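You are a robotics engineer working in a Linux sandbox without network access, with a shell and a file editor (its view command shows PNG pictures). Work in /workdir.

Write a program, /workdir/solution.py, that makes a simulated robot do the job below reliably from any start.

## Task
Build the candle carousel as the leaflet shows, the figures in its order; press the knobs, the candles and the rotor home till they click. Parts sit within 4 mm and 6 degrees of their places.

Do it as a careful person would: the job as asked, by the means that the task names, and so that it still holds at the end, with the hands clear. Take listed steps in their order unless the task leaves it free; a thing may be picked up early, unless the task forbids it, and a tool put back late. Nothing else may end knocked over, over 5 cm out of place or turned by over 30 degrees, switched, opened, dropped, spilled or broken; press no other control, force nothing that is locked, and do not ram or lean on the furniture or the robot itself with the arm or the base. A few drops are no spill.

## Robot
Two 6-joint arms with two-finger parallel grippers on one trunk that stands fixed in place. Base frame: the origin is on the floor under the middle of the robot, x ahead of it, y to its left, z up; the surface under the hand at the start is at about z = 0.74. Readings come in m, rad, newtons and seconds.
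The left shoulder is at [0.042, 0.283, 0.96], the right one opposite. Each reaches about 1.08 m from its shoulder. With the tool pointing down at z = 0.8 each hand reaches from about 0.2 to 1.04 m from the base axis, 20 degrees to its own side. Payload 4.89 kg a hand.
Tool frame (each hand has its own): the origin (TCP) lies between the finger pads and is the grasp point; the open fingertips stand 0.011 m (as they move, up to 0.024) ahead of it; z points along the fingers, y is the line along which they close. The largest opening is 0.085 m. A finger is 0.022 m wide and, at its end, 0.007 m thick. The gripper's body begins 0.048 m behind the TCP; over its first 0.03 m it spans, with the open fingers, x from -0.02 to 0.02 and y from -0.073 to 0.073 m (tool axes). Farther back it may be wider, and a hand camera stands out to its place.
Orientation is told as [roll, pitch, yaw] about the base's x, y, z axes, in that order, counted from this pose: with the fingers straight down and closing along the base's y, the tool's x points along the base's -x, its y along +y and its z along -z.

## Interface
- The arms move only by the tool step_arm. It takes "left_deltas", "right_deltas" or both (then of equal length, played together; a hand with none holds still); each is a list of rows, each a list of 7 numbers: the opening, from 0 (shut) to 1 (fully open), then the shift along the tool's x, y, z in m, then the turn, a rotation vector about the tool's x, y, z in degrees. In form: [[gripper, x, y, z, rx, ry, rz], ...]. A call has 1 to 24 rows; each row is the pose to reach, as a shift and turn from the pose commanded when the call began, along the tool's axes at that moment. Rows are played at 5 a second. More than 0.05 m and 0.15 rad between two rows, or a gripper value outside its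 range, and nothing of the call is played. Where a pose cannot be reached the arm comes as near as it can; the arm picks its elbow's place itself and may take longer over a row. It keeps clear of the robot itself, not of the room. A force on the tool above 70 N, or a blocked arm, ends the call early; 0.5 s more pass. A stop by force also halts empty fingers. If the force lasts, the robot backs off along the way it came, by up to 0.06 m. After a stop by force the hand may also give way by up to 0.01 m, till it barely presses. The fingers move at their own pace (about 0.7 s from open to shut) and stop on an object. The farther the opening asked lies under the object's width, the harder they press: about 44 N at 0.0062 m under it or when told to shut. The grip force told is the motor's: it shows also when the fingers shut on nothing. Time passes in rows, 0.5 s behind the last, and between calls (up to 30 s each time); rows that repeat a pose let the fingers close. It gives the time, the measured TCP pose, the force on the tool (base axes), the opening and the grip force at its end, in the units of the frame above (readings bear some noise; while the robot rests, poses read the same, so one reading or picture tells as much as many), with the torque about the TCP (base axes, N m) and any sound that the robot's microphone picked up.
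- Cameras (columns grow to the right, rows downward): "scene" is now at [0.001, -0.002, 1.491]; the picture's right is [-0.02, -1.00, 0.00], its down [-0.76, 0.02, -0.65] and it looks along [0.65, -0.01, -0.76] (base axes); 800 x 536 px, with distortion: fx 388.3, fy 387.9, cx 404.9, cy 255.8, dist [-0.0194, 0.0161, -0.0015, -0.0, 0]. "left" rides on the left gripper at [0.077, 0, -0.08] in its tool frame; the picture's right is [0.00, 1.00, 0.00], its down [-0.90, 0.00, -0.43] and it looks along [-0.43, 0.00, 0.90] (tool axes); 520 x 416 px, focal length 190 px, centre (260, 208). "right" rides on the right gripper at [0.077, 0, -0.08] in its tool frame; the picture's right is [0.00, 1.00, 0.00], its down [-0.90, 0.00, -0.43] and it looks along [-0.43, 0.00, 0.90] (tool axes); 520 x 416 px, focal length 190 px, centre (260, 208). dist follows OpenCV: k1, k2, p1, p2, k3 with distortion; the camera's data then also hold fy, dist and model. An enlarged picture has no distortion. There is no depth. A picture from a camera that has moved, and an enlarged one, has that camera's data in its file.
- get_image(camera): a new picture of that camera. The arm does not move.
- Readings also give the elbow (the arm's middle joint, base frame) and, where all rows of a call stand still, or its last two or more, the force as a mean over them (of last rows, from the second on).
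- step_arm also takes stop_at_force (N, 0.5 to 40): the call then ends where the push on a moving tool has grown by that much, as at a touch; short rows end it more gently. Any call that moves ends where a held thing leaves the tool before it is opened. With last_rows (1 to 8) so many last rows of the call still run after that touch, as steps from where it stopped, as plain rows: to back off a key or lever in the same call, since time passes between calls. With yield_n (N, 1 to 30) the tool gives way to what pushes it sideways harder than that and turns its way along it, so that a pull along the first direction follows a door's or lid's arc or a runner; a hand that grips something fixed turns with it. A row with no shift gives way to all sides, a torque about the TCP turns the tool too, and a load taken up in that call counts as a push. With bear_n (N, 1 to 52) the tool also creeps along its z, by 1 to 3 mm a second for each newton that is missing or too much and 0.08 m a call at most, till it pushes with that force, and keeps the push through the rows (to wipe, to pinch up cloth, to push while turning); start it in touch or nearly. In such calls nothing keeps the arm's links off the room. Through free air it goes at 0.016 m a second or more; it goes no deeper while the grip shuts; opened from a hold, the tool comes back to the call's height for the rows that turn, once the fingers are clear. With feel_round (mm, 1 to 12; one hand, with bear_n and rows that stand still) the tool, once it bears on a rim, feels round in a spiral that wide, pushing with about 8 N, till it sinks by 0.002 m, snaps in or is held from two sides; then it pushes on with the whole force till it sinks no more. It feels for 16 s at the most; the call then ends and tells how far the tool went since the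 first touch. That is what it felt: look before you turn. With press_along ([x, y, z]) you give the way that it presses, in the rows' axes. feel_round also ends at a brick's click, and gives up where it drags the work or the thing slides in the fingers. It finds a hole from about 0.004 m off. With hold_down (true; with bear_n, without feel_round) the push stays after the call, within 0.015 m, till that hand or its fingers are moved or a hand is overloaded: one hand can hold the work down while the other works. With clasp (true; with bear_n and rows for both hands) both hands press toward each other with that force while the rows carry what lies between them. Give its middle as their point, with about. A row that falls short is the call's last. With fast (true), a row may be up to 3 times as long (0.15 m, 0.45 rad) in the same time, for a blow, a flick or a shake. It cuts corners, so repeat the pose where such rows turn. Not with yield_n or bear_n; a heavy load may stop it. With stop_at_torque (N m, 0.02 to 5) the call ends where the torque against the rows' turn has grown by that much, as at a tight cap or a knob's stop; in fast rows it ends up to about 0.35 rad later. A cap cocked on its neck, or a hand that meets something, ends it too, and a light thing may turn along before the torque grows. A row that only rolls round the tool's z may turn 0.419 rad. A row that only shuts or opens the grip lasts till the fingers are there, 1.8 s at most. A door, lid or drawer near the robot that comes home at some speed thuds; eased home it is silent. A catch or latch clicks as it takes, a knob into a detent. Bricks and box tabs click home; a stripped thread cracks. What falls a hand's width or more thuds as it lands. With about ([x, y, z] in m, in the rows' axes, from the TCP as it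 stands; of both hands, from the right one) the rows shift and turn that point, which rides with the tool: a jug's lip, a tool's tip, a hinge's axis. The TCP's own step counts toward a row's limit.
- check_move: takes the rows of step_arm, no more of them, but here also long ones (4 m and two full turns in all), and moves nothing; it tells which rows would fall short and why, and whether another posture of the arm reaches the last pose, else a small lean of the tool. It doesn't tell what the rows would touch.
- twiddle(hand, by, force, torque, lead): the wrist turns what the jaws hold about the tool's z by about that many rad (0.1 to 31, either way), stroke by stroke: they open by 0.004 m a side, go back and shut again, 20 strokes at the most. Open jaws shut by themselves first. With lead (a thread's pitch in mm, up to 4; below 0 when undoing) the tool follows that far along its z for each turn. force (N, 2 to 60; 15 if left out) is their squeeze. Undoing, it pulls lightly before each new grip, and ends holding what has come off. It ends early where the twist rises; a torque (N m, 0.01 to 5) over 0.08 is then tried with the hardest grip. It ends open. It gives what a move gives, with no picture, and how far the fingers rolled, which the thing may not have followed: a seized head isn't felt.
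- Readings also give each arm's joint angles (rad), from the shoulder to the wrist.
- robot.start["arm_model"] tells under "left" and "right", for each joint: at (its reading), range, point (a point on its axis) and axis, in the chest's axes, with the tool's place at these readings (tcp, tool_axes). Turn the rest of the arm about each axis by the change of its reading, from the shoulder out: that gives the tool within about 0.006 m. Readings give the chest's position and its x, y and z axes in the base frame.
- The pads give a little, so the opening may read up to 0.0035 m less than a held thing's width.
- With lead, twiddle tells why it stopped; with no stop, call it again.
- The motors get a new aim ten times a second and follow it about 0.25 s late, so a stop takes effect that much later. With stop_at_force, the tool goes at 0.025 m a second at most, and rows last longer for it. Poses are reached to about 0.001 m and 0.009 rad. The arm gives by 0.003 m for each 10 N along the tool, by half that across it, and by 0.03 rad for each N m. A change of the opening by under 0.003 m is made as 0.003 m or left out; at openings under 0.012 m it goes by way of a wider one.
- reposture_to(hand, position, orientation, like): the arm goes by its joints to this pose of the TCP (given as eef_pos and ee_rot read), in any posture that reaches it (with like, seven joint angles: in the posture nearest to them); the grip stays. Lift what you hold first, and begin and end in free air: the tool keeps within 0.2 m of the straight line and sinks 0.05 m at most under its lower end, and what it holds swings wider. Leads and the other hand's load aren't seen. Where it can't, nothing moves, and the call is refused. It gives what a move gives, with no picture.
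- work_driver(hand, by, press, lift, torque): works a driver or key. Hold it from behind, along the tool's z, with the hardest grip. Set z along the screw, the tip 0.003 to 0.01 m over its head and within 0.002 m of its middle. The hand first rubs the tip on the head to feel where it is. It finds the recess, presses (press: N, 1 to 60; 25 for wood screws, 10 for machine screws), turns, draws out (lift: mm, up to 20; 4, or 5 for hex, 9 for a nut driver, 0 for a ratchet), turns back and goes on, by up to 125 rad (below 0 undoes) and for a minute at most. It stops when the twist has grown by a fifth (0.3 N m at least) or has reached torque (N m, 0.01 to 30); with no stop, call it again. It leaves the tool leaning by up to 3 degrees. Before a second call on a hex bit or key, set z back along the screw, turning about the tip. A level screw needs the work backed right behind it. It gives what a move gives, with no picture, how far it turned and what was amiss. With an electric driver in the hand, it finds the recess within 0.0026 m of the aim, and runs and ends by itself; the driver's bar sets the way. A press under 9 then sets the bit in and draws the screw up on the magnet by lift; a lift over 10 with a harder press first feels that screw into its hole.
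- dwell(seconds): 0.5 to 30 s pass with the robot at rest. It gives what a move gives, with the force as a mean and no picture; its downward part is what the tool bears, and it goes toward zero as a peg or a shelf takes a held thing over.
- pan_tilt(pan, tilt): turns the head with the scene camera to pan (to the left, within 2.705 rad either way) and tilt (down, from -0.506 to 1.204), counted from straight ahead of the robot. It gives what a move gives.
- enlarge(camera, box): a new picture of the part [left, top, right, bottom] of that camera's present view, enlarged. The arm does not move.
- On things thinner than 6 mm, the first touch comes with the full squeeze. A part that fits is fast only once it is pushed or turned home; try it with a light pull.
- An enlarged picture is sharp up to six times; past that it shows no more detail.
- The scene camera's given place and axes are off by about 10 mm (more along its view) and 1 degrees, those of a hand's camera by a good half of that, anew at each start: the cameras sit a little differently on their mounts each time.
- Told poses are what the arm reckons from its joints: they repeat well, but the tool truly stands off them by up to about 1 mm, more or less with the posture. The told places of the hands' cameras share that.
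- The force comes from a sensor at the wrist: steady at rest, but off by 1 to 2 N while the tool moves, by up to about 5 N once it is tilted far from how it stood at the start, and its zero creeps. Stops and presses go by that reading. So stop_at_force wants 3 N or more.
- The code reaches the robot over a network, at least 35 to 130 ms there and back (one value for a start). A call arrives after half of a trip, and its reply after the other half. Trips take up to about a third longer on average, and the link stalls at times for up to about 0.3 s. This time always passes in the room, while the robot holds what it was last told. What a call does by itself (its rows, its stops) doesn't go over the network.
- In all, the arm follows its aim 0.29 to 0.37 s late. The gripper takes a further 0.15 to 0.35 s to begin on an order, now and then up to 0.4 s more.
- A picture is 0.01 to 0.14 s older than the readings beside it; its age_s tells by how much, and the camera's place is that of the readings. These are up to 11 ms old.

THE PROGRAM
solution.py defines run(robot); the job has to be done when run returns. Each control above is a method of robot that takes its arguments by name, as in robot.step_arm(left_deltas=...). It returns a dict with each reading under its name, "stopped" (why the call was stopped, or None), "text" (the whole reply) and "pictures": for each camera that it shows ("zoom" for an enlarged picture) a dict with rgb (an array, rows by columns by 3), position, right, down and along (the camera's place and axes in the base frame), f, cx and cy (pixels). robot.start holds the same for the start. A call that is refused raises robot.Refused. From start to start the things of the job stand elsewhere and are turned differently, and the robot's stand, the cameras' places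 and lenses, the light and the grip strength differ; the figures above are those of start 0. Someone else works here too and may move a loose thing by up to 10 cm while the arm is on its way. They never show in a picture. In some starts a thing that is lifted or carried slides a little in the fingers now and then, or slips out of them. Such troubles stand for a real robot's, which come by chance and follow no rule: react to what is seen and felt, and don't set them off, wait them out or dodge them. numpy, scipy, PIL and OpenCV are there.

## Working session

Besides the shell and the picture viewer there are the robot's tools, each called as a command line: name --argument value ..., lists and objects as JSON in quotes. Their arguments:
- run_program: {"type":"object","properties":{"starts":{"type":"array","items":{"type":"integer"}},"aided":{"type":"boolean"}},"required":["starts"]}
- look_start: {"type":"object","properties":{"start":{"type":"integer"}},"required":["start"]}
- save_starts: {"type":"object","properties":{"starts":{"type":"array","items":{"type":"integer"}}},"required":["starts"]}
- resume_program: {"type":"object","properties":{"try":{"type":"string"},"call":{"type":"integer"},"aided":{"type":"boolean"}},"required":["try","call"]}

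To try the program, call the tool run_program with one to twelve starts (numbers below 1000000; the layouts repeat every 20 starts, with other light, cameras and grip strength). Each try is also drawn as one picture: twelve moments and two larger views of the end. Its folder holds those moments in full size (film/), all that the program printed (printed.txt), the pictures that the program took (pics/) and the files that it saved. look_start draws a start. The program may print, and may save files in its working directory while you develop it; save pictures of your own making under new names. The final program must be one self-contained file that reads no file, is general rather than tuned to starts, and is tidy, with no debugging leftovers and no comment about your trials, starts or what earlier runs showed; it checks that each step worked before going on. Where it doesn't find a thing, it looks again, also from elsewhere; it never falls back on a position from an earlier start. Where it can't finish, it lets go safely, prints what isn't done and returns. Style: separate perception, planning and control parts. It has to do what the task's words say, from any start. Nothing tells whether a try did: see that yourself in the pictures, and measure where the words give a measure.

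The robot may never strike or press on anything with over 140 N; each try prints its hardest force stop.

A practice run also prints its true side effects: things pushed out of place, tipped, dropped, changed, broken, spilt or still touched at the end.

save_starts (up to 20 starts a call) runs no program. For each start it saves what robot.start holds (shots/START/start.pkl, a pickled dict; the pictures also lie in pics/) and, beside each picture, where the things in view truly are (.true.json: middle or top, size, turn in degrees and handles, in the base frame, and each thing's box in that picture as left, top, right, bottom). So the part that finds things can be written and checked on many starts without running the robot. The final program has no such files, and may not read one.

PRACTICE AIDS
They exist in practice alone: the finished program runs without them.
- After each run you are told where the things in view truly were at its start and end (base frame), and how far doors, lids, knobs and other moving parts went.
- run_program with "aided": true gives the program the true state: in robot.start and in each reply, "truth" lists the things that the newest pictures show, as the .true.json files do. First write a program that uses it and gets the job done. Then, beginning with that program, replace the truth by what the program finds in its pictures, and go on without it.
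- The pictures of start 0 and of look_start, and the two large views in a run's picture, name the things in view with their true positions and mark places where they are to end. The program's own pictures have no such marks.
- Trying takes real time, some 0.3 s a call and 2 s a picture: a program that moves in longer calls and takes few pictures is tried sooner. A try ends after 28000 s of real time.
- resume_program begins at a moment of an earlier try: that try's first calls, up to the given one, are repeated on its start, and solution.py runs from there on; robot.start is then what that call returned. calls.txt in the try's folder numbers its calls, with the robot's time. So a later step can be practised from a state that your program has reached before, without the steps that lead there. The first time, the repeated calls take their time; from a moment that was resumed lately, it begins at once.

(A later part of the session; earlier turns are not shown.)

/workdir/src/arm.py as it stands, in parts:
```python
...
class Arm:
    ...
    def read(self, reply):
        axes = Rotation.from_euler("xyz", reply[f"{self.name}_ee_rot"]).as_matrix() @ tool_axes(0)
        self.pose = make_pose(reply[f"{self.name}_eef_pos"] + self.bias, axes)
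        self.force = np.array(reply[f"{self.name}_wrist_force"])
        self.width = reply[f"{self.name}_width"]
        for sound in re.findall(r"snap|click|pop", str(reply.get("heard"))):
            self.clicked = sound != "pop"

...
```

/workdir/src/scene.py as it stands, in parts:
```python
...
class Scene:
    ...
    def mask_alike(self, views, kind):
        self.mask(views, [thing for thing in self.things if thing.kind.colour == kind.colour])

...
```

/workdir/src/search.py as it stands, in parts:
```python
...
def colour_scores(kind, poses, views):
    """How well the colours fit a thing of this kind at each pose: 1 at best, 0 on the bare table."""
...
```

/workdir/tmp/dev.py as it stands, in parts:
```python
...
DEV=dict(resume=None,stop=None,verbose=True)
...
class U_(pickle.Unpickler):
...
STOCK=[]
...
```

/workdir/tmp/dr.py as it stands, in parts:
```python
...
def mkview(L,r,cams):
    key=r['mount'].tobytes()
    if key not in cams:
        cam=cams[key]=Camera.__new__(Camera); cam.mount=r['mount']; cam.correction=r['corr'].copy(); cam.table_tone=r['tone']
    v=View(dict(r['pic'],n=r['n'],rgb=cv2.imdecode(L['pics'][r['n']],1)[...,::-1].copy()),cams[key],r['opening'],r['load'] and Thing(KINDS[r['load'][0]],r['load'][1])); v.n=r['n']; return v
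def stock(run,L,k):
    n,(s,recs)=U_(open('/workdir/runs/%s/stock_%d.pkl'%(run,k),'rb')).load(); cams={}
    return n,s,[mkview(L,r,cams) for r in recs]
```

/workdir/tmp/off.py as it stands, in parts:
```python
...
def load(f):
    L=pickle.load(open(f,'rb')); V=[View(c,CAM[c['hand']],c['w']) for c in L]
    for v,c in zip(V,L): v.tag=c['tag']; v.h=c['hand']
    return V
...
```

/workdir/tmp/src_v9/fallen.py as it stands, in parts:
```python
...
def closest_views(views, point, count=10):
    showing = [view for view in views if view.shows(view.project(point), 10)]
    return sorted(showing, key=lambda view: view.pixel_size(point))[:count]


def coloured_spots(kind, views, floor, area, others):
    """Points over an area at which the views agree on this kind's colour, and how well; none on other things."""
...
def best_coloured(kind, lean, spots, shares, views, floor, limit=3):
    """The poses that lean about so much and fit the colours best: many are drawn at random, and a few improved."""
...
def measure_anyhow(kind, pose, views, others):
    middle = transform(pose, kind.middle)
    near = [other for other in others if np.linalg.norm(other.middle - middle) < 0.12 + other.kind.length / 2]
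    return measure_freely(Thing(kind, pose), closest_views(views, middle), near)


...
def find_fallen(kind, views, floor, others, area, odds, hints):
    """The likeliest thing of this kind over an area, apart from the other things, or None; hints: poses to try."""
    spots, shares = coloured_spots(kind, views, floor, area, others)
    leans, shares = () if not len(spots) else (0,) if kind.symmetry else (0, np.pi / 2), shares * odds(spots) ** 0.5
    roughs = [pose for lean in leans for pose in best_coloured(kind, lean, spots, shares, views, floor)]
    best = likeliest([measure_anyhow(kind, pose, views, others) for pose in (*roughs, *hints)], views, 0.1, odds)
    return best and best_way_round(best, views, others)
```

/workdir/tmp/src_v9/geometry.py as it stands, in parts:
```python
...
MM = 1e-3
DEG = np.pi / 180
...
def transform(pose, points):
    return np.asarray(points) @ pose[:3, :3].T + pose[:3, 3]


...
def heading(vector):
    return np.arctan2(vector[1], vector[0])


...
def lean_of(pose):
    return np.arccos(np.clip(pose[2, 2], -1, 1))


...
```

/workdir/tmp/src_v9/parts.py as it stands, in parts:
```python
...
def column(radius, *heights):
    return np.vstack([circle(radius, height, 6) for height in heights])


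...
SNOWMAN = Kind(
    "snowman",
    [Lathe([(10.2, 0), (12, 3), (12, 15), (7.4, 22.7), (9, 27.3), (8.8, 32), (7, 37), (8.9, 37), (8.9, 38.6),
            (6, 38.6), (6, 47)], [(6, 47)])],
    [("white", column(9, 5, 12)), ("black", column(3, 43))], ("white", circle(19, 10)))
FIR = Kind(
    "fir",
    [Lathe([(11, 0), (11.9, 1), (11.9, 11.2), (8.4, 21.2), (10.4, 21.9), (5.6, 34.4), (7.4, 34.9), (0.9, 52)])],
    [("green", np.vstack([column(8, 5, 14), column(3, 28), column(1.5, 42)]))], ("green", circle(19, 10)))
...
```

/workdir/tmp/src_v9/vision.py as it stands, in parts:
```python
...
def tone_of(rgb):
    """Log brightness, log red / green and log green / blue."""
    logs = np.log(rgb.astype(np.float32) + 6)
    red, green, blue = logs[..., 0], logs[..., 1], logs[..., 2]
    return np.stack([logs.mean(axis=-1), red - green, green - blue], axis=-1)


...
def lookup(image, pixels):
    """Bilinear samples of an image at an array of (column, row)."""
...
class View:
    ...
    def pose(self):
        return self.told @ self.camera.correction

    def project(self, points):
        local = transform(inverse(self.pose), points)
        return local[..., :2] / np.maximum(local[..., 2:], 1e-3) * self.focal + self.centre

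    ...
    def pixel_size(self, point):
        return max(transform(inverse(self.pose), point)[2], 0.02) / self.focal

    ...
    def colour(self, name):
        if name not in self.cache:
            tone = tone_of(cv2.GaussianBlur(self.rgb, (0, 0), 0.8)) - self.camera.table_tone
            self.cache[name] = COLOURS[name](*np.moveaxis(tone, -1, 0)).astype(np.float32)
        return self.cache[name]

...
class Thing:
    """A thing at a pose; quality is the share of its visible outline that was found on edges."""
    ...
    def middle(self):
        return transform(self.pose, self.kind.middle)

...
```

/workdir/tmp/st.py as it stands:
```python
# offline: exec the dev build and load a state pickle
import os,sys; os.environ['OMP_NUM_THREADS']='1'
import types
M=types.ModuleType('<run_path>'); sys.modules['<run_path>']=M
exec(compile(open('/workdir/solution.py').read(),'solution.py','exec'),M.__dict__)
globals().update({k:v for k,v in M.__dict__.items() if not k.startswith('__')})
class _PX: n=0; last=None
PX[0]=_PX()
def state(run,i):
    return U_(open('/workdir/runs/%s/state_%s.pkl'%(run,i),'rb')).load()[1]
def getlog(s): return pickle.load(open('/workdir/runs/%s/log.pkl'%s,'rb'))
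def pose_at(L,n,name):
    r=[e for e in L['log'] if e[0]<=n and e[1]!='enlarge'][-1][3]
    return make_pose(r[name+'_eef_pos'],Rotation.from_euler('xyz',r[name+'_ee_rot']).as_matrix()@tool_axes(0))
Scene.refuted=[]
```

```bash
cd /workdir; cat src/search.py src/vision.py
```

```text
from vision import *
# ======================================================================================
# Perception, part 2: searching the table for things.
# ======================================================================================

TABLE_HEIGHT = 0.74
WORK_AREA = np.array([(0.2, -0.75), (1.15, 0.75)])

# How far the base's pose may be off (m, rad). Close views cannot tell its turn from a roll of the camera.
ROUGH_BASE_DOUBT = (0.02, 0.02, 0.0003, 0.001, 0.001, 0.05)
CLOSE_BASE_DOUBT = (0.02, 0.02, 0.002, 0.001, 0.001, 0.0002)


def table_grid(area, spacing, height):
    xs, ys = (np.arange(low, high, spacing) for low, high in area.T)
    return np.stack(np.meshgrid(xs, ys, [height], indexing="ij"), axis=-1)[:, :, 0]


def table_tone(views):
    """The commonest tone in the middle of the table."""
    grid = table_grid(np.array([(0.35, -0.45), (0.85, 0.45)]), 0.01, TABLE_HEIGHT)
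    pixels = [view.project(grid) for view in views]
    tones = np.vstack([tone_of(lookup(view.rgb, at[view.shows(at)])) for view, at in zip(views, pixels)])
    tone = np.median(tones, axis=0)
    for _ in range(6):
        tone = np.median(tones[np.all(np.abs(tones - tone) < (0.4, 0.08, 0.1), axis=1)], axis=0)
    return tone


def colour_sums(name, points, views):
    """How much of a colour the views see at each point, and how many of them see the point."""
    total, count = np.zeros((2, *points.shape[:-1]), np.float32)
    for view in views:
        pixels = view.project(points)
        seen = view.shows(pixels)
        seen[seen] = lookup(view.masked, pixels[seen]) == 0
        total[seen] += lookup(view.colour(name), pixels[seen])
        count += seen
    return total, count


def colour_scores(kind, poses, views):
    """How well the colours fit a thing of this kind at each pose: 1 at best, 0 on the bare table."""
    if len(poses) > 4000:
        return np.concatenate([colour_scores(kind, half, views) for half in np.array_split(poses, 2)])

    def share(name, points):
        world = (points * MM) @ poses[:, :3, :3].transpose(0, 2, 1) + poses[:, None, :3, 3]
        total, count = colour_sums(name, world, views)
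        return total / (count + 0.06 * np.sqrt(len(views))), count > 0

    marks = np.mean([share(*mark)[0].mean(axis=1) for mark in kind.marks], axis=0)
    spill, seen = share(*kind.margins)
    return marks - spill.sum(axis=1) / np.maximum(seen.sum(axis=1), 1)


@functools.lru_cache
def lying_pose(kind):
    """How a round part lies on its side: its top toward x, its middle over the origin."""
    weight = np.average(kind.cloud[:, 2], weights=np.hypot(*kind.cloud[:, :2].T)) * UP
    choices = [turn([0, angle * DEG, 0]) for angle in np.arange(80, 110, 0.25)]
    axes = max(choices, key=lambda axes: ((kind.cloud - weight) @ axes[2]).min())
    return make_pose(-(axes @ kind.middle) * (1, 1, 0) - UP * (kind.cloud @ axes[2]).min(), axes)


def resting_poses(kind, lying, spacing):
    """The ways in which a thing can rest with its middle over the origin."""
    if lying:
        count = int(np.clip(np.pi * kind.height / spacing, 16, 72))
        return np.array([upright((0, 0, 0), yaw) @ lying_pose(kind) for yaw in np.arange(count) * 2 * np.pi / count])
    period = 2 * np.pi / max(kind.symmetry, 1)
    count = int(period * kind.radius / spacing / 1.5) if kind.symmetry and not kind.wheel else 1
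    return np.array([upright((0, 0, 0), yaw) for yaw in np.arange(count) * period / count])


def even_odds(points):
    return 1.0


def candidates(kind, lying, views, floor, limit, area=WORK_AREA, odds=even_odds):
    """The poses in which the colours look most like a thing of this kind, best first; odds: a weight for each place."""
    spacing = np.clip(kind.radius / 10, 3 * MM, 20 * MM)
    rests = resting_poses(kind, lying, spacing)
    marks, margins = (transform(rests[0], points * MM) for _, points in (kind.marks[0], kind.margins))
    core, rim = (points[np.hypot(*points[:, :2].T).argmin()] for points in (marks, margins))
    grid = table_grid(area, spacing, floor)
    total, count = colour_sums(kind.marks[0][0], grid + UP * core[2], views)
    inside = ndimage.maximum_filter(total / (count + 0.1), 2 * round(np.hypot(*core[:2]) / spacing) + 1)
    outside = ndimage.minimum_filter(total / (count + 0.1), 2 * round(np.hypot(*rim[:2]) / spacing) + 5)
    spots = grid[inside - outside > 0.3]
    if not len(spots):
        return []
    poses = np.tile(rests, (len(spots), 1, 1, 1))
    poses[:, :, :3, 3] += spots[:, None]
    poses = poses.reshape(-1, 4, 4)
    middles, found = poses[:, :3, :3] @ kind.middle + poses[:, :3, 3], []
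    scores = colour_scores(kind, poses, views)
    scores *= (scores > 0.1) * odds(middles)
    while len(found) < limit and scores.max() > 0:
        best = scores.argmax()
        found.append(poses[best])
        scores[np.linalg.norm(middles - middles[best], axis=1) < max(kind.radius, kind.height / 2 * lying, 15 * MM)] = 0
    return found


def aligned(kind, pose, views, reach, others=(), turn_known=True):
    """The pose slid over the table by up to `reach`, and turned, till its outline lies on edges."""
    step, middle = reach / 3, transform(pose, kind.middle)
    slides = [(row, 3) for row in shifts((step, 0, 0), (0, step, 0))]
    if not (kind.symmetry or lies(pose)):
        return best_aligned(kind, pose_grid(pose, *slides), views, step, others)[1]
    swing = min(step / max(kind.radius, kind.height / 2), 8 * DEG)
    sweep = (turns(pose, middle, UP * swing)[0], 3)
    pose = best_aligned(kind, pose_grid(pose, *slides, sweep), views, step, others)[1]
    if kind.wheel and not turn_known:
        sweep = (np.r_[0, 0, 0, UP * 2.5 * DEG], 4)
        starts = [pose @ upright((0, 0, 0), yaw) for yaw in np.arange(0, 2 * np.pi / kind.symmetry, 22.5 * DEG)]
        slides = [(row / 2, 1) for row, _ in slides]
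        pose = max((best_aligned(kind, pose_grid(start, *slides, sweep), views, step, others) for start in starts),
                   key=lambda found: found[0])[1]
    return pose


def table_freedom(thing, reach):
    """How a thing that rests on a level surface may be off."""
    freedom = shifts((reach, 0, 0), (0, reach, 0), (0, 0, 1.2 * MM))
    if thing.kind.symmetry or lies(thing.pose):
        freedom = np.vstack([freedom, turns(thing.pose, thing.middle, UP * 10 * DEG)])
    return freedom


def sharpen(thing, views, reach, others=(), turn_known=True):
    """Measures a resting thing that is within `reach` of where it is thought to be."""
    start = Thing(thing.kind, aligned(thing.kind, thing.pose, views, reach, others, turn_known))
    return fit(start, views, table_freedom(start, reach), slack=reach / 2, others=others)


def nearest_turn(thing, pose):
    """Of the poses in which a thing looks the same, the one that is turned most like this pose."""
    yaw = heading((inverse(thing.pose) @ pose)[:3, 0])
    left_over = wrap(yaw, 2 * np.pi / thing.kind.symmetry) if thing.kind.symmetry else 0
    return thing.pose @ upright((0, 0, 0), yaw - left_over)


def find_base(cameras, views):
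    """Finds the base and uses it to correct the cameras' mounts."""
    for camera in cameras:
        camera.table_tone = table_tone([view for view in views if view.camera is camera])
    for rough in candidates(BASE, False, views, TABLE_HEIGHT, 3):
        sightings = []
        for camera in cameras:
            own = [view for view in views if view.camera is camera]
            camera.correction = np.eye(4)
            base = Thing(BASE, aligned(BASE, rough, own, 18 * MM, turn_known=False))
            for slack in (12 * MM, 4 * MM):
                base = calibrate(own, base, slack, ROUGH_BASE_DOUBT)
            sightings += [(view, base) for view in own if view.shows(view.project(base.middle))]
        for _, seen in sightings:
            seen.pose = nearest_turn(seen, base.pose)
        base = calibrate(views, base, 3 * MM, ROUGH_BASE_DOUBT, sightings)
        if base.quality > 0.7:
            return base
    return None


def recalibrate(views, base):
    """Corrects a camera's mount anew, from close views of the base."""
    sightings = []
    for view in views:
        sweeps = [(row, 4) for row in shifts(*np.eye(3) * 3 * MM)]
        start = Thing(BASE, best_aligned(BASE, pose_grid(base.pose, *sweeps), [view], 3 * MM)[1])
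        seen = fit(start, [view], np.diag([0.005] * 3 + [0.02] * 3), slack=3 * MM)
        if seen.quality > 0.7:
            sightings.append((view, seen))
    return calibrate(views, base, 2 * MM, CLOSE_BASE_DOUBT, sightings)


def table_top(views, floor):
    """A grid over the table's plane, and which of its points are on the table."""
    grid = table_grid(WORK_AREA + [(-0.1, -0.25), (0.1, 0.25)], 5 * MM, floor)
    total, count = colour_sums("table", grid, views)
    labels, _ = ndimage.label(ndimage.binary_opening(total > 0.6 * count + 0.1, iterations=2))
    bare = labels == np.bincount(labels[labels > 0]).argmax()
    hull = cv2.convexHull(cv2.findNonZero(bare.astype(np.uint8)))
    return grid, cv2.fillConvexPoly(np.zeros(bare.shape, np.uint8), hull, 1) > 0


def find_stands(views, grid, on_table, known):
    """The leaflet stands: oblongs of paper on the table, with a sheet that leans one way or the other.

    A known stand stays unless it is seen better, or elsewhere.
    """
    total, count = colour_sums("paper", grid, views)
    paper = ndimage.binary_opening(ndimage.binary_fill_holes((total > 0.6 * count) & on_table), np.ones((9, 9)))
    found, stands = [], []
    for contour in cv2.findContours(paper.astype(np.uint8), cv2.RETR_EXTERNAL, cv2.CHAIN_APPROX_NONE)[0]:
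        columns, rows = cv2.approxPolyDP(contour, 2.5, True)[:, 0].T
        corners = grid[rows, columns]
        for start, end in zip(corners, np.roll(corners, 1, axis=0)):
            if np.linalg.norm(end - start) < 0.15:
                continue
            for corner, other, side in itertools.product((start, end), (start, end), (-1, 1)):
                along = unit(other - corner)
                middle = corner + STAND_PLATE.half[1] * along + STAND_PLATE.half[0] * side * np.cross(UP, along)
                pose = upright(middle, heading(along) + np.pi / 2)
                covered = STAND_PLATE.distance(transform(inverse(pose), grid[::3, ::3])) < 1 * MM
                if along.any() and covered.any() and paper[::3, ::3][covered].mean() > 0.6:
                    found += [sharpen(Thing(STAND, pose @ upright((0, 0, 0), half)), views, 15 * MM)
                              for half in (0, np.pi)]
    known = [replace(stand, quality=0.7) for stand in known]
    for stand in sorted(found + known, key=lambda stand: -stand.quality):
        if stand.quality > 0.65 and all(np.linalg.norm(stand.middle - other.middle) > 0.4 for other in stands):
            stands.append(stand)
    return stands


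def find_part(kind, views, floor, others, area=WORK_AREA, odds=even_odds):
    """The likeliest thing of this kind that stands on the table, or None; a knob lies on its side."""
    lying, found = kind is KNOB, []
    for rough in candidates(kind, lying, views, floor, 2 if kind in (BASE, RACK) else 3, area, odds):
        middle = make_pose(transform(rough, kind.middle))
        for yaw in (0, np.pi) if lying else (0,):
            pose = middle @ upright((0, 0, 0), yaw) @ inverse(middle) @ rough
            found.append(sharpen(Thing(kind, pose), views, max(6 * MM, kind.radius / 7), others, turn_known=False))
    return likeliest(found, views, 0.25, odds)


def likeliest(things, views, least, odds):
    """Of the things that look at least so much like their kind, the likeliest; or None."""
    scores = {thing: likeness(thing, views) for thing in things}
    good = [thing for thing in things if scores[thing] > least]
    return max(good, key=lambda thing: scores[thing] * odds(thing.middle), default=None)


def likeness(thing, views):
    return thing.quality * colour_scores(thing.kind, thing.pose[None], views)[0]


def find_clutter(views, grid, on_table):
    """Points that fill whatever else stands on the table: no view sees the table's colour through them."""
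    total, count = colour_sums("table", grid + UP * 3 * MM, views)
    covered = ndimage.binary_opening((total < 0.35 * count) & ndimage.binary_erosion(on_table, iterations=3))
    layer, points = grid[::2, ::2][covered[::2, ::2]] + UP * 3 * MM, [np.zeros((0, 3))]
    for _ in range(20):
        points.append(layer)
        layer = layer + UP * 15 * MM
        total, count = colour_sums("table", layer, views)
        layer = layer[total < 0.35 * count]
    return np.vstack([*points, *(each + UP * 12 * MM for each in points)])
from leaflet import *
# ======================================================================================
# Perception, part 1: views, and fitting a known shape to the edges in them.
# ======================================================================================

SHAPE_DOUBT = 0.3 * MM
MOUNT_DOUBT = (0.006, 0.006, 0.01, 0.012, 0.012, 0.012)


class Camera:
    """A hand camera: its told mount, the correction found for it, and how it sees the table's colour."""

    def __init__(self, picture, tool):
        self.mount = make_pose(CAMERA_PLACE, (inverse(tool) @ told_pose(picture))[:3, :3])
        self.optics = picture["f"], picture["cx"], picture["cy"]
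        self.size = picture["rgb"].shape[1::-1]
        self.correction = np.eye(4)
        self.table_tone = np.zeros(3)

    def box_around(self, tool, points, room):
        """The part of the picture that shows these points with some room (m) around them."""
        focal, cx, cy = self.optics
        local = transform(inverse(tool @ self.mount @ self.correction), points)
        depth = np.maximum(local[:, 2:], 0.02)
        pixels, pad = local[:, :2] / depth * focal + (cx, cy), focal * room / depth
        low, high = (pixels - pad).min(axis=0), (pixels + pad).max(axis=0)
        size = np.array(self.size, float)
        half = size / 2 * np.clip(((high - low) / size).max(), 1 / 6, 1)
        centre = np.clip((low + high) / 2, half, size - half)
        return [int(round(value)) for value in (*(centre - half), *(centre + half))]


def told_pose(picture):
    left, _, right = np.linalg.svd(np.c_[picture["right"], picture["down"], picture["along"]])
    return make_pose(picture["position"], left @ right)


def tone_of(rgb):
    """Log brightness, log red / green and log green / blue."""
    logs = np.log(rgb.astype(np.float32) + 6)
    red, green, blue = logs[..., 0], logs[..., 1], logs[..., 2]
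    return np.stack([logs.mean(axis=-1), red - green, green - blue], axis=-1)


def ramp(value, zero, one):
    return np.clip((value - zero) / (one - zero), 0, 1)


def lookup(image, pixels):
    """Bilinear samples of an image at an array of (column, row)."""
    flat = pixels.reshape(-1, 2).astype(np.float32)
    padded = np.zeros((-(-max(len(flat), 1) // 1024) * 1024, 2), np.float32)
    padded[:len(flat)] = flat
    samples = cv2.remap(image, padded.reshape(-1, 1024, 2), None, cv2.INTER_LINEAR, borderMode=cv2.BORDER_REPLICATE)
    return samples.reshape(len(padded), -1)[:len(flat)].reshape(pixels.shape[:-1] + image.shape[2:])


# Colours, told by their tone relative to the table top, which cancels the light and the camera's cast.
COLOURS = {
    "red": lambda light, red, yellow: ramp(red, 0.4, 0.65),
    "green": lambda light, red, yellow: ramp(red, -0.3, -0.5),
    "white": lambda light, red, yellow: ramp(yellow, -0.06, -0.16) * ramp(red, 0.02, -0.05)
    * ramp(red, -0.45, -0.3) * ramp(light, -0.9, -0.6),
    "black": lambda light, red, yellow: ramp(light, -0.2, -0.55) * ramp(red + yellow, -0.12, -0.3),
    "walnut": lambda light, red, yellow: ramp(light, -0.12, -0.32) * ramp(red - 0.5 * yellow, 0.04, 0.12)
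    * ramp(red, 0.85, 0.6),
    "brass": lambda light, red, yellow: ramp(yellow, 0.2, 0.5) * ramp(red, -0.4, -0.25),
    "beech": lambda light, red, yellow: ramp(yellow, 0.04, 0.1) * ramp(yellow, 0.55, 0.4) * ramp(red, 0.02, 0.06)
    * ramp(red, 0.45, 0.3),
    "pale": lambda light, red, yellow: ramp(light, -0.1, 0.35) * ramp(yellow, -0.32, -0.22),
    "paper": lambda light, red, yellow: ndimage.binary_fill_holes((red + yellow < -0.18) & (light > -1.2)),
    "table": lambda light, red, yellow: ramp(np.abs(red), 0.13, 0.08) * ramp(np.abs(yellow), 0.17, 0.11)
    * ramp(light, -0.9, -0.6),
}


class View:
    """One picture with the camera's place; the hand that carries the camera, and its load, hide part of it."""

    def __init__(self, picture, camera, opening, load=None):
        self.rgb, self.camera, self.told = picture["rgb"], camera, told_pose(picture)
        self.focal = picture["f"]
        self.centre = np.array([picture["cx"], picture["cy"]]) - 0.5
        self.size = np.array(self.rgb.shape[1::-1])
        self.tool = self.told @ inverse(camera.mount)
        self.screens = [([block for block, _ in hand_blocks(opening) if block not in CAMERA_BLOCKS], self.tool)]
        if load:
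            self.screens.append((load.kind.solids, self.tool @ load.pose))
        self.cache = {}
        self.mask([])

    @property
    def pose(self):
        return self.told @ self.camera.correction

    def project(self, points):
        local = transform(inverse(self.pose), points)
        return local[..., :2] / np.maximum(local[..., 2:], 1e-3) * self.focal + self.centre

    def shows(self, pixels, border=2):
        return np.all((pixels > border) & (pixels < self.size - 1 - border), axis=-1)

    def mask(self, things):
        """Takes the pixels that the hand and these things cover out of the search for other things."""
        self.masked = np.zeros(self.rgb.shape[:2], np.uint8)
        for solids, frame in (*self.screens, *((thing.kind.solids, thing.pose) for thing in things)):
            for solid in solids:
                points = transform(frame, solid.shell)
                points = points[transform(inverse(self.pose), points)[:, 2] > 0.01]
                if len(points) > 2:
                    hull = cv2.convexHull(np.round(self.project(points)).astype(np.int32))
                    cv2.fillConvexPoly(self.masked, hull, 1)
                    cv2.polylines(self.masked, [hull], True, 1, 3)

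    def pixel_size(self, point):
        return max(transform(inverse(self.pose), point)[2], 0.02) / self.focal

    def smooth(self, blur):
        blur = round(2 * blur) / 2
        if blur not in self.cache:
            self.cache[blur] = cv2.GaussianBlur(np.log(self.rgb.astype(np.float32) + 25), (0, 0), blur)
        return self.cache[blur]

    def colour(self, name):
        if name not in self.cache:
            tone = tone_of(cv2.GaussianBlur(self.rgb, (0, 0), 0.8)) - self.camera.table_tone
            self.cache[name] = COLOURS[name](*np.moveaxis(tone, -1, 0)).astype(np.float32)
        return self.cache[name]

    def outline(self, kind, pose, others=()):
        """The visible edges of a thing, as points and tangents in its own frame."""
        place = self.pose[:3, 3]
        eye = transform(inverse(pose), place)
        spacing = max(4 * self.pixel_size(transform(pose, kind.middle)), 0.6 * MM)
        points, tangents = map(np.vstack, zip(*(solid.edges(eye, spacing) for solid in kind.solids)))
        keep = self.shows(self.project(transform(pose, points)))
        points, tangents = points[keep], tangents[keep]
        screens = [(kind.solids, pose), *self.screens, *((other.kind.solids, other.pose) for other in others)]
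        for (solids, frame), margin in zip(screens, [0.15 * MM] + [-0.4 * MM] * len(screens)):
            into = inverse(frame)
            keep = ~hidden_by(solids, transform(into @ pose, points), transform(into, place), margin)
            points, tangents = points[keep], tangents[keep]
        return points, tangents

    def normals(self, points, tangents):
        run = unit(self.project(points + 0.1 * MM * tangents) - self.project(points))
        return np.stack([run[..., 1], -run[..., 0]], axis=-1)

    def match(self, points, tangents, reach):
        """Finds an edge within `reach` pixels of each point.

        Gives how each point's image moves across its edge as the point moves, the gaps, and the contrasts.
        """
        pixels, normals = self.project(points), self.normals(points, tangents)
        offsets = np.arange(-np.ceil(2 * reach) - 3, np.ceil(2 * reach) + 4) / 2
        across = pixels[:, None] + offsets[:, None] * normals[:, None]
        along = normals[:, None, ::-1] * (1.5, -1.5)
        profile = sum(lookup(self.smooth(1.0), across + k * along) for k in (-1, 0, 1)) / 3
        slope, offsets = np.linalg.norm(profile[:, 2:] - profile[:, :-2], axis=-1), offsets[1:-1]
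        peaks = (slope[:, 1:-1] >= slope[:, :-2]) & (slope[:, 1:-1] >= slope[:, 2:])
        merit = np.sqrt(slope[:, 1:-1]) * peaks * np.exp(-(offsets[1:-1] / reach) ** 2)
        rows, best = np.arange(len(points)), merit.argmax(axis=1) + 1
        before, peak, after = (slope[rows, best + k] for k in (-1, 0, 1))
        gaps = offsets[best] + 0.25 * np.clip((before - after) / np.minimum(before - 2 * peak + after, -1e-9), -2, 2)
        return self.motion(points, normals), gaps, ramp(peak * (merit.max(axis=1) > 0), 0.012, 0.045)

    def motion(self, points, directions):
        """How fast each point's image moves in its direction as the point moves along x, y and z."""
        slant = np.sum(directions * (self.project(points) - self.centre), axis=1, keepdims=True) / self.focal
        depth = transform(inverse(self.pose), points)[:, 2:]
        return np.c_[directions, -slant] @ self.pose[:3, :3].T * self.focal / depth


@dataclass(eq=False)
class Thing:
    """A thing at a pose; quality is the share of its visible outline that was found on edges."""
    kind: Kind
    pose: np.ndarray
    quality: float = 1.0

    @property
    def middle(self):
        return transform(self.pose, self.kind.middle)

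    @property
    def cloud(self):
        return transform(self.pose, self.kind.cloud)


def shifts(*vectors):
    """Ways in which a pose may be off, as rows of (shift, turn), each one standard deviation long."""
    return np.c_[np.array(vectors, float), np.zeros((len(vectors), 3))]


def turns(pose, pivot, *vectors):
    return np.c_[np.cross(vectors, pose[:3, 3] - pivot), np.array(vectors, float)]


def best_aligned(kind, poses, views, step, others=(), pull=0.0):
    """Of nearby poses, `step` metres apart, the one whose outline lies on the most edges, with its score.

    pull: the share of its score that a pose loses for each metre that it is from the middle one.
    """
    poses = np.array(poses)
    nominal, scores = poses[len(poses) // 2], np.zeros(len(poses))
    for view in views:
        points, tangents = view.outline(kind, nominal, others)
        if len(points) < 8:
            continue
        pick = np.linspace(0, len(points) - 1, min(len(points), 220)).astype(int)
        points, tangents = points[pick], tangents[pick]
        blur = np.clip(0.45 * step / view.pixel_size(transform(nominal, kind.middle)), 1.0, 5.0)
        image = view.smooth(blur)
        for chunk in np.array_split(np.arange(len(poses)), len(poses) // 1500 + 1):
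            axes = poses[chunk, :3, :3].transpose(0, 2, 1)
            world = points @ axes + poses[chunk, None, :3, 3]
            pixels, normals = view.project(world), blur * view.normals(world, tangents @ axes)
            across, along = (np.linalg.norm(lookup(image, pixels + d) - lookup(image, pixels - d), axis=-1)
                             for d in (normals, normals[..., ::-1] * (1, -1)))
            contrast = np.maximum(across - along, 0)
            scores[chunk] += np.sum(contrast / (contrast + 0.12) * view.shows(pixels), axis=1)
    scores = (scores + 1) * (1 - pull * np.linalg.norm((poses - nominal)[:, :3] @ np.r_[kind.middle, 1], axis=1))
    return scores.max(), poses[scores.argmax()]


def edge_equations(view, pose, outline, reach):
    """Weighted least-squares rows for a shift and turn of the pose, and how many points sit on edges."""
    points, tangents = transform(pose, outline[0]), outline[1] @ pose[:3, :3].T
    doubt = SHAPE_DOUBT / view.pixel_size(points.mean(axis=0))
    reach = max(reach, 1.5 * doubt)
    motion, gaps, contrast = view.match(points, tangents, reach)
    weights = contrast / (1 + (gaps / (0.35 * reach)) ** 2) * min(1.0, 60 / len(points)) / (0.6 ** 2 + doubt ** 2)
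    rows = np.c_[motion, np.cross(points - pose[:3, 3], motion)]
    return rows, gaps, weights, np.sum(contrast * ramp(np.abs(gaps) / max(1.0, 0.7 * doubt), 1.8, 1.0))


def fit(thing, views, freedom, start=None, slack=1.5 * MM, others=()):
    """Refines a thing's pose on the edges, within `freedom` of its present pose."""
    pose = thing.pose if start is None else start
    state = np.linalg.lstsq(freedom.T, offset(thing.pose, pose), rcond=None)[0]
    for round_, share in enumerate((1, 1, 0.7, 0.5, 0.35, 0.25, 0.2, 0.2)):
        if round_ in (0, 3):
            outlines = [(view, view.outline(thing.kind, pose, others)) for view in views]
            outlines = [(view, outline) for view, outline in outlines if len(outline[0]) >= 8]
        system, pull, found = np.eye(len(state)), -state, 0.0
        for view, outline in outlines:
            reach = np.clip(share * slack / view.pixel_size(transform(pose, thing.kind.middle)), 2.0, 14.0)
            rows, gaps, weights, hits = edge_equations(view, pose, outline, reach)
            rows = rows @ freedom.T
            system, pull, found = system + rows.T * weights @ rows, pull + rows.T @ (weights * gaps), found + hits
        step = np.linalg.solve(system, pull)
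        state, pose = state + step, nudged(pose, step @ freedom)
    return Thing(thing.kind, pose, found / max(sum(len(outline[0]) for _, outline in outlines), 1))


def pose_grid(pose, *sweeps):
    """Poses around one pose; each sweep is (row of shift and turn for one step, steps to either side)."""
    ranges = [np.arange(-count, count + 1) for _, count in sweeps]
    steps = np.array(list(itertools.product(*ranges))) @ np.array([row for row, _ in sweeps])
    poses = np.tile(np.eye(4), (len(steps), 1, 1))
    poses[:, :3, :3] = Rotation.from_rotvec(steps[:, 3:]).as_matrix() @ pose[:3, :3]
    poses[:, :3, 3] = pose[:3, 3] + steps[:, :3]
    return poses


def point_equations(view, pose, points, targets):
    """Least-squares rows, gaps and weights that bring points of a thing onto given pixels."""
    points, directions = np.tile(transform(pose, points), (2, 1)), np.repeat(np.eye(2), len(points), axis=0)
    motion = view.motion(points, directions)
    gaps = np.sum((np.tile(targets, (2, 1)) - view.project(points)) * directions, axis=1)
    return np.c_[motion, np.cross(points - pose[:3, 3], motion)], gaps, np.ones(len(gaps))


def calibration_step(prior, pose, equations, base_doubt):
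    """One step toward the camera mounts and the base pose that meet each (view, rows, gaps, weights)."""
    cameras = list(dict.fromkeys(view.camera for view, *_ in equations))
    doubts = np.r_[base_doubt, np.tile(MOUNT_DOUBT, len(cameras))]
    system = np.eye(len(doubts))
    pull = -np.concatenate([offset(prior, pose), *(offset(np.eye(4), each.correction) for each in cameras)]) / doubts
    for view, rows, gaps, weights in equations:
        axes, lever = view.pose[:3, :3], pose[:3, 3] - view.pose[:3, 3]
        own = -np.c_[rows[:, :3] @ axes, (rows[:, 3:] + np.cross(lever, rows[:, :3])) @ axes]
        rows = np.hstack([rows, *(own * (each is view.camera) for each in cameras)]) * doubts
        system, pull = system + rows.T * weights @ rows, pull + rows.T @ (weights * gaps)
    steps = (np.linalg.solve(system, pull) * doubts).reshape(-1, 6)
    for camera, step in zip(cameras, steps[1:]):
        camera.correction = camera.correction @ nudged(np.eye(4), step)
    return nudged(pose, steps[0])


def calibrate(views, base, slack, base_doubt, sightings=()):
    """Finds the cameras' true mounts, with the base's pose, from views of the base from several sides.

    sightings: (view, the base where that view shows it), to start from if a mount is far off.
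    """
    pose, points = base.pose, circle(70, 25) * MM
    targets = [(view, view.project(transform(seen.pose, points))) for view, seen in sightings]
    for _ in range(3 if targets else 0):
        equations = [(view, *point_equations(view, pose, points, pixels)) for view, pixels in targets]
        pose = calibration_step(base.pose, pose, equations, base_doubt)
    for round_, share in enumerate((1, 1, 0.7, 0.5, 0.3, 0.2, 0.1, 0.1, 0.1, 0.1)):
        if round_ in (0, 4):
            outlines = [(view, view.outline(BASE, pose)) for view in views]
            outlines = [(view, outline) for view, outline in outlines if len(outline[0]) >= 40]
        reaches = [np.clip(share * slack / view.pixel_size(pose[:3, 3]), 2.0, 10.0) for view, _ in outlines]
        found = [(view, *edge_equations(view, pose, outline, reach)) for (view, outline), reach in zip(outlines, reaches)]
        pose = calibration_step(base.pose, pose, [each[:4] for each in found], base_doubt)
    return Thing(BASE, pose, sum(each[4] for each in found) / max(sum(len(outline[0]) for _, outline in outlines), 1))
```

View /workdir/tmp/a.png

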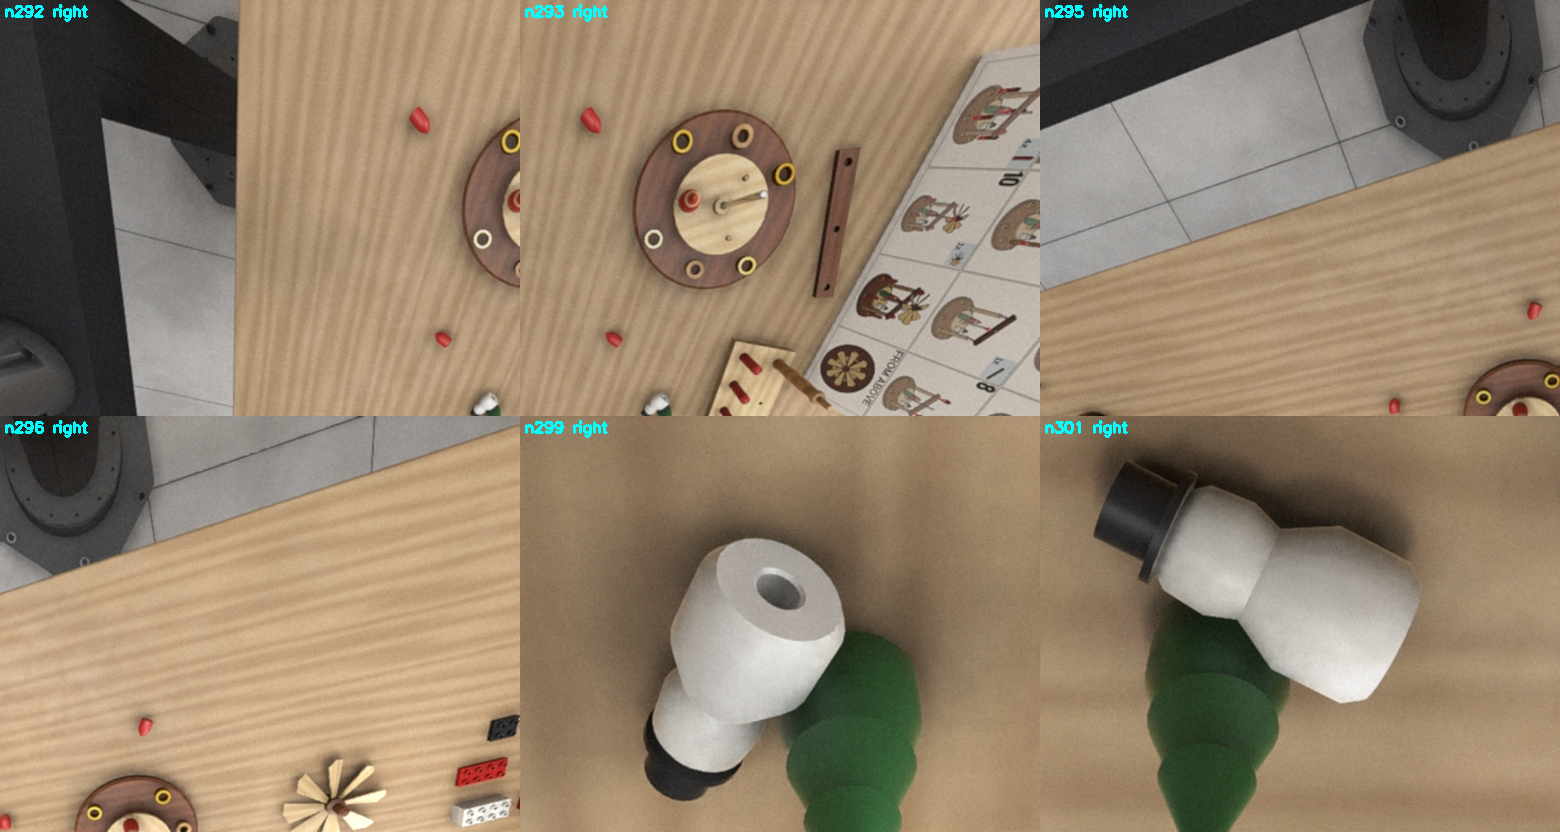

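```bash
cd /workdir; cat > tmp/d1.py <<'E'
exec(open('/workdir/tmp/dr.py').read())
DEV['verbose']=False
M.STOCK.append(1); os.chdir('/tmp')
run='041_start57'; L=getlog(run)
def show(t,views): return '%s lean %.0f head %.0f q%.2f col %.2f'%((t.middle*1000).round(),lean_of(t.pose)/DEG,heading(t.pose[:3,2])/DEG,t.quality,colour_scores(t.kind,t.pose[None],views)[0])
n,(s,part,recs)=U_(open('/workdir/runs/%s/confirm_301.pkl'%run,'rb')).load(); cams={}
cv=[mkview(L,r,cams) for r in recs]
s.loose=[p for p in s.loose if p is not part]
s.mask_alike(cv,SNOWMAN)
t0=time.time()
area=np.array([part.middle[:2]-.04,part.middle[:2]+.04])
t=find_fallen(SNOWMAN,cv,s.floor,s.things,area,even_odds,[])
print('close',t and show(t,cv),time.time()-t0)
true=t
for k in range(2,8):
    n,s,views=stock(run,L,k); s.refuted=[]
    s.mask_alike(views,SNOWMAN)
    print(k,n,len(views),'true pose:',show(true,views), 'refit',show(measure_anyhow(SNOWMAN,true.pose,views,s.things),views))
    area=np.array([true.middle[:2]-.25,true.middle[:2]+.25])
    spots,shares=coloured_spots(SNOWMAN,views,s.floor,area,s.things)
    near=np.linalg.norm(spots-true.middle,axis=1)<.03
    print('   spots',len(spots),near.sum(),'w share %.3f'%((shares[near]**4).sum()/(shares**4).sum()))
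    for lean in (0,np.pi/2):
        for p in best_coloured(SNOWMAN,lean,spots,shares,views,s.floor):
            print('     ',show(Thing(SNOWMAN,p),views),'->',show(measure_anyhow(SNOWMAN,p,views,s.things),views))
E
python tmp/d1.py
```

```text
close [ 715. -338.  751.] lean 99 head -116 q0.78 col 0.42 1.4451720714569092
2 296 28 true pose: [ 715. -338.  751.] lean 99 head -116 q0.78 col 0.30 refit [ 716. -337.  751.] lean 101 head -117 q0.84 col 0.34
   spots 4289 517 w share 0.399
      [ 702. -344.  866.] lean 17 head -58 q1.00 col 0.75 -> [ 704. -349.  870.] lean 11 head -56 q0.43 col 0.54
      [ 725. -327.  765.] lean 4 head 80 q1.00 col 0.59 -> [ 724. -326.  750.] lean 0 head 0 q0.50 col 0.03
      [ 706. -344.  849.] lean 18 head -47 q1.00 col 0.68 -> [ 708. -351.  855.] lean 5 head -65 q0.42 col 0.37
      [ 728. -332.  757.] lean 115 head -54 q1.00 col 0.69 -> [ 729. -337.  748.] lean 128 head -53 q0.65 col 0.56
      [ 727. -331.  758.] lean 116 head -52 q1.00 col 0.70 -> [ 729. -337.  749.] lean 125 head -53 q0.62 col 0.57
      [ 716. -348.  757.] lean 82 head 18 q1.00 col 0.55 -> [ 724. -342.  754.] lean 66 head 23 q0.54 col 0.18
3 354 27 true pose: [ 715. -338.  751.] lean 99 head -116 q0.78 col 0.31 refit [ 716. -337.  752.] lean 103 head -116 q0.84 col 0.34
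   spots 4700 485 w share 0.352
      [ 707. -348.  862.] lean 21 head -51 q1.00 col 0.75 -> [ 711. -356.  870.] lean 9 head -63 q0.44 col 0.37
      [ 710. -347.  847.] lean 20 head -58 q1.00 col 0.68 -> [ 713. -355.  857.] lean 8 head -65 q0.45 col 0.40
      [ 726. -327.  765.] lean 5 head 46 q1.00 col 0.63 -> [ 721. -325.  756.] lean 9 head 164 q0.44 col 0.18
      [ 726. -330.  761.] lean 117 head -55 q1.00 col 0.67 -> [ 731. -334.  745.] lean 128 head -46 q0.81 col 0.49
      [ 728. -330.  760.] lean 115 head -54 q1.00 col 0.68 -> [ 729. -335.  752.] lean 120 head -60 q0.62 col 0.56
      [ 715. -341.  769.] lean 86 head -3 q1.00 col 0.56 -> [ 722. -343.  762.] lean 83 head -11 q0.58 col 0.14
4 407 28 true pose: [ 715. -338.  751.] lean 99 head -116 q0.78 col 0.33 refit [ 716. -338.  752.] lean 100 head -116 q0.83 col 0.37
   spots 4103 514 w share 0.428
      [ 701. -343.  863.] lean 17 head -39 q1.00 col 0.76 -> [ 704. -347.  864.] lean 0 head 0 q0.41 col 0.45
      [ 701. -342.  865.] lean 18 head -59 q1.00 col 0.77 -> [ 702. -348.  874.] lean 0 head 0 q0.44 col 0.41
      [ 729. -332.  753.] lean 26 head -64 q1.00 col 0.59 -> [ 729. -334.  744.] lean 36 head -72 q0.60 col 0.51
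      [ 727. -332.  758.] lean 109 head -53 q1.00 col 0.61 -> [ 730. -336.  747.] lean 117 head -50 q0.66 col 0.49
      [ 721. -329.  769.] lean 112 head -47 q1.00 col 0.64 -> [ 727. -337.  756.] lean 122 head -50 q0.51 col 0.43
      [ 718. -348.  755.] lean 70 head 17 q1.00 col 0.54 -> [ 724. -343.  752.] lean 74 head 19 q0.58 col 0.23
5 467 28 true pose: [ 715. -338.  751.] lean 99 head -116 q0.78 col 0.30 refit [ 716. -337.  753.] lean 103 head -116 q0.81 col 0.36
   spots 4006 490 w share 0.380
      [ 726. -326.  766.] lean 4 head 32 q1.00 col 0.64 -> [ 721. -324.  756.] lean 8 head 161 q0.45 col 0.16
      [ 702. -346.  872.] lean 21 head -57 q1.00 col 0.78 -> [ 706. -354.  878.] lean 0 head 0 q0.39 col 0.24
      [ 726. -326.  766.] lean 4 head 38 q1.00 col 0.63 -> [ 723. -325.  751.] lean 0 head 0 q0.50 col 0.05
      [ 725. -330.  763.] lean 116 head -59 q1.00 col 0.68 -> [ 730. -336.  747.] lean 119 head -55 q0.70 col 0.49
      [ 725. -331.  762.] lean 116 head -57 q1.00 col 0.68 -> [ 730. -335.  748.] lean 122 head -46 q0.66 col 0.51
      [ 726. -331.  760.] lean 117 head -52 q1.00 col 0.67 -> [ 730. -335.  750.] lean 123 head -47 q0.64 col 0.52
6 525 27 true pose: [ 715. -338.  751.] lean 99 head -116 q0.78 col 0.40 refit [ 716. -337.  752.] lean 99 head -117 q0.82 col 0.42
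   spots 4400 499 w share 0.457
      [ 708. -341.  870.] lean 11 head -48 q1.00 col 0.77 -> [ 710. -345.  881.] lean 12 head -53 q0.39 col 0.32
      [ 707. -340.  868.] lean 17 head -45 q1.00 col 0.77 -> [ 710. -344.  879.] lean 10 head -23 q0.47 col 0.41
      [ 727. -332.  753.] lean 25 head -59 q1.00 col 0.57 -> [ 729. -333.  750.] lean 17 head -81 q0.50 col 0.48
      [ 726. -331.  760.] lean 117 head -61 q1.00 col 0.67 -> [ 730. -337.  745.] lean 120 head -53 q0.68 col 0.43
      [ 726. -330.  758.] lean 114 head -64 q1.00 col 0.65 -> [ 729. -336.  743.] lean 126 head -51 q0.69 col 0.44
      [ 717. -346.  757.] lean 73 head 19 q1.00 col 0.52 -> [ 724. -345.  754.] lean 69 head 8 q0.58 col 0.31
7 578 28 true pose: [ 715. -338.  751.] lean 99 head -116 q0.78 col 0.30 refit [ 716. -337.  752.] lean 102 head -116 q0.82 col 0.35
   spots 4272 513 w share 0.394
      [ 702. -345.  870.] lean 18 head -63 q1.00 col 0.78 -> [ 703. -350.  870.] lean 11 head -62 q0.51 col 0.51
      [ 725. -328.  766.] lean 2 head -16 q1.00 col 0.59 -> [ 723. -325.  750.] lean 0 head 0 q0.48 col 0.04
      [ 703. -345.  858.] lean 20 head -41 q1.00 col 0.72 -> [ 708. -352.  857.] lean 0 head 0 q0.44 col 0.40
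      [ 727. -332.  757.] lean 116 head -52 q1.00 col 0.69 -> [ 729. -338.  753.] lean 116 head -53 q0.66 col 0.44
      [ 727. -333.  755.] lean 119 head -60 q1.00 col 0.69 -> [ 730. -337.  743.] lean 122 head -56 q0.71 col 0.51
      [ 724. -331.  761.] lean 116 head -59 q1.00 col 0.69 -> [ 729. -335.  755.] lean 116 head -66 q0.55 col 0.52
```

```bash
cd /workdir; cat > tmp/d2.py <<'E'
exec(open('/workdir/tmp/dr.py').read())
DEV['verbose']=False
M.STOCK.append(1); os.chdir('/tmp')
np.set_printoptions(precision=2)
run='041_start57'; L=getlog(run)
n,(s,part,recs)=U_(open('/workdir/runs/%s/confirm_301.pkl'%run,'rb')).load(); cams={}
cv=[mkview(L,r,cams) for r in recs]
s.loose=[p for p in s.loose if p is not part]
s.mask_alike(cv,SNOWMAN)
area=np.array([part.middle[:2]-.04,part.middle[:2]+.04])
true=find_fallen(SNOWMAN,cv,s.floor,s.things,area,even_odds,[])
n,s,views=stock(run,L,2)
fir=[p for p in s.loose if p.kind is FIR][0]
ims=[]
for v in cv+closest_views(views,true.middle,8):
    tone=tone_of(cv2.GaussianBlur(v.rgb,(0,0),.8))-v.camera.table_tone
    hat=v.project(transform(true.pose,column(3,43)*MM)); f=v.project(transform(fir.pose,column(3,28)*MM)); w=v.project(transform(true.pose,column(9,5,12)*MM))
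    print(v.n,'px %.2f'%(v.pixel_size(true.middle)*1000),'hat',np.median(lookup(tone,hat),0),lookup(v.colour('black'),hat).mean().round(2),'fir',np.median(lookup(tone,f),0),lookup(v.colour('black'),f).mean().round(2),'white',lookup(v.colour('white'),w).mean().round(2))
    c=v.project(true.middle); r=.05/v.pixel_size(true.middle)
    A=np.array([[100/r,0,100-c[0]*100/r],[0,100/r,100-c[1]*100/r]])
    ims.append(np.vstack([cv2.warpAffine(x,A,(200,200)) for x in (v.rgb[...,::-1].copy(),np.uint8(255*np.dstack([v.colour('black'),v.colour('green'),v.colour('white')])))]))
cv2.imwrite('/workdir/tmp/a.png',np.hstack(ims[:8]))
E
python tmp/d2.py
```

```text
299 px 0.16 hat [ 0.26 -0.14 -0.19] 0.33 fir [-0.88 -0.64  0.27] 1.0 white 0.99
301 px 0.15 hat [-1.13 -0.16 -0.23] 0.97 fir [-1.08 -0.51  0.25] 0.81 white 0.96
287 px 1.24 hat [-0.9  -0.13 -0.22] 0.94 fir [-0.76 -0.5   0.2 ] 0.93 white 1.0
286 px 1.24 hat [-1.14 -0.16 -0.21] 0.94 fir [-1.03 -0.52  0.2 ] 0.98 white 1.0
289 px 1.38 hat [-0.63 -0.11 -0.18] 0.36 fir [-0.79 -0.64  0.25] 1.0 white 0.96
278 px 1.55 hat [-1.16 -0.06 -0.09] 0.35 fir [-1.02 -0.62  0.28] 1.0 white 0.86
```

View /workdir/tmp/a.png

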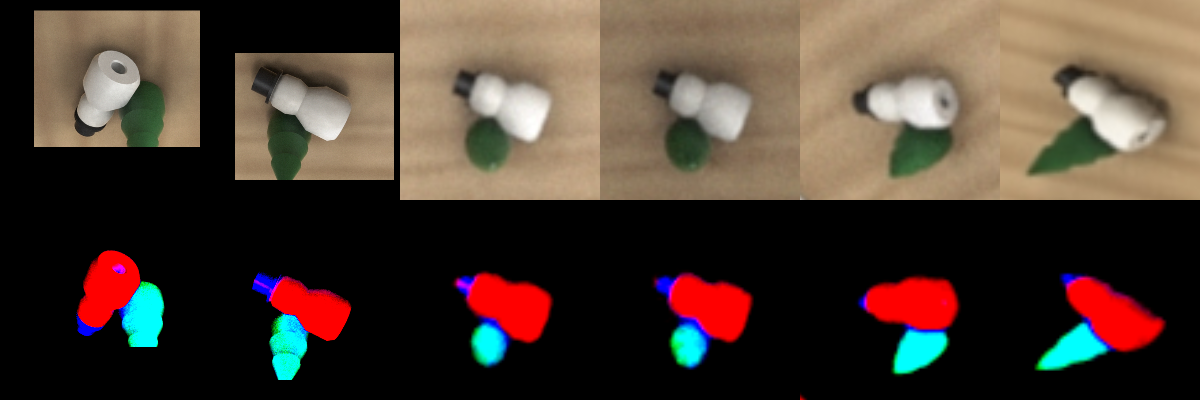

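```bash
cd /workdir; grep -l truth_upto tmp/*.py; ls -t tmp/b*.py; for f in $(grep -l truth_upto tmp/b*.py | tail -2); do echo "== $f"; cat $f; done; ls runs | awk -F_ '{print $1}' | uniq -c | tr '\n' ';'; ls runs/*/confirm_*.pkl | wc -l; ls runs/*/stock_[2-9]*.pkl | wc -l; df -h /workdir | tail -1
```

```text
tmp/a3.py
tmp/a5.py
tmp/a6.py
tmp/dr.py
tmp/b9.py
tmp/b8.py
tmp/b7.py
tmp/b6.py
tmp/b5.py
tmp/b4.py
tmp/b3.py
tmp/b2.py
tmp/b1.py
      1 002;      1 003;     12 004;      1 005;      1 006;      1 007;      1 008;     10 009;     10 010;      1 011;      1 012;      4 013;      4 014;      4 015;      1 016;      1 017;      2 018;      2 019;      2 020;      2 021;      4 022;      4 023;      4 024;      4 025;      4 026;      4 027;      2 028;      2 029;      6 030;      8 031;      1 032;      9 033;      2 034;      1 035;      4 036;      4 037;      2 038;      2 039;      2 040;      8 041;116
140
/dev/vda        252G   12G   71G  14% /
```

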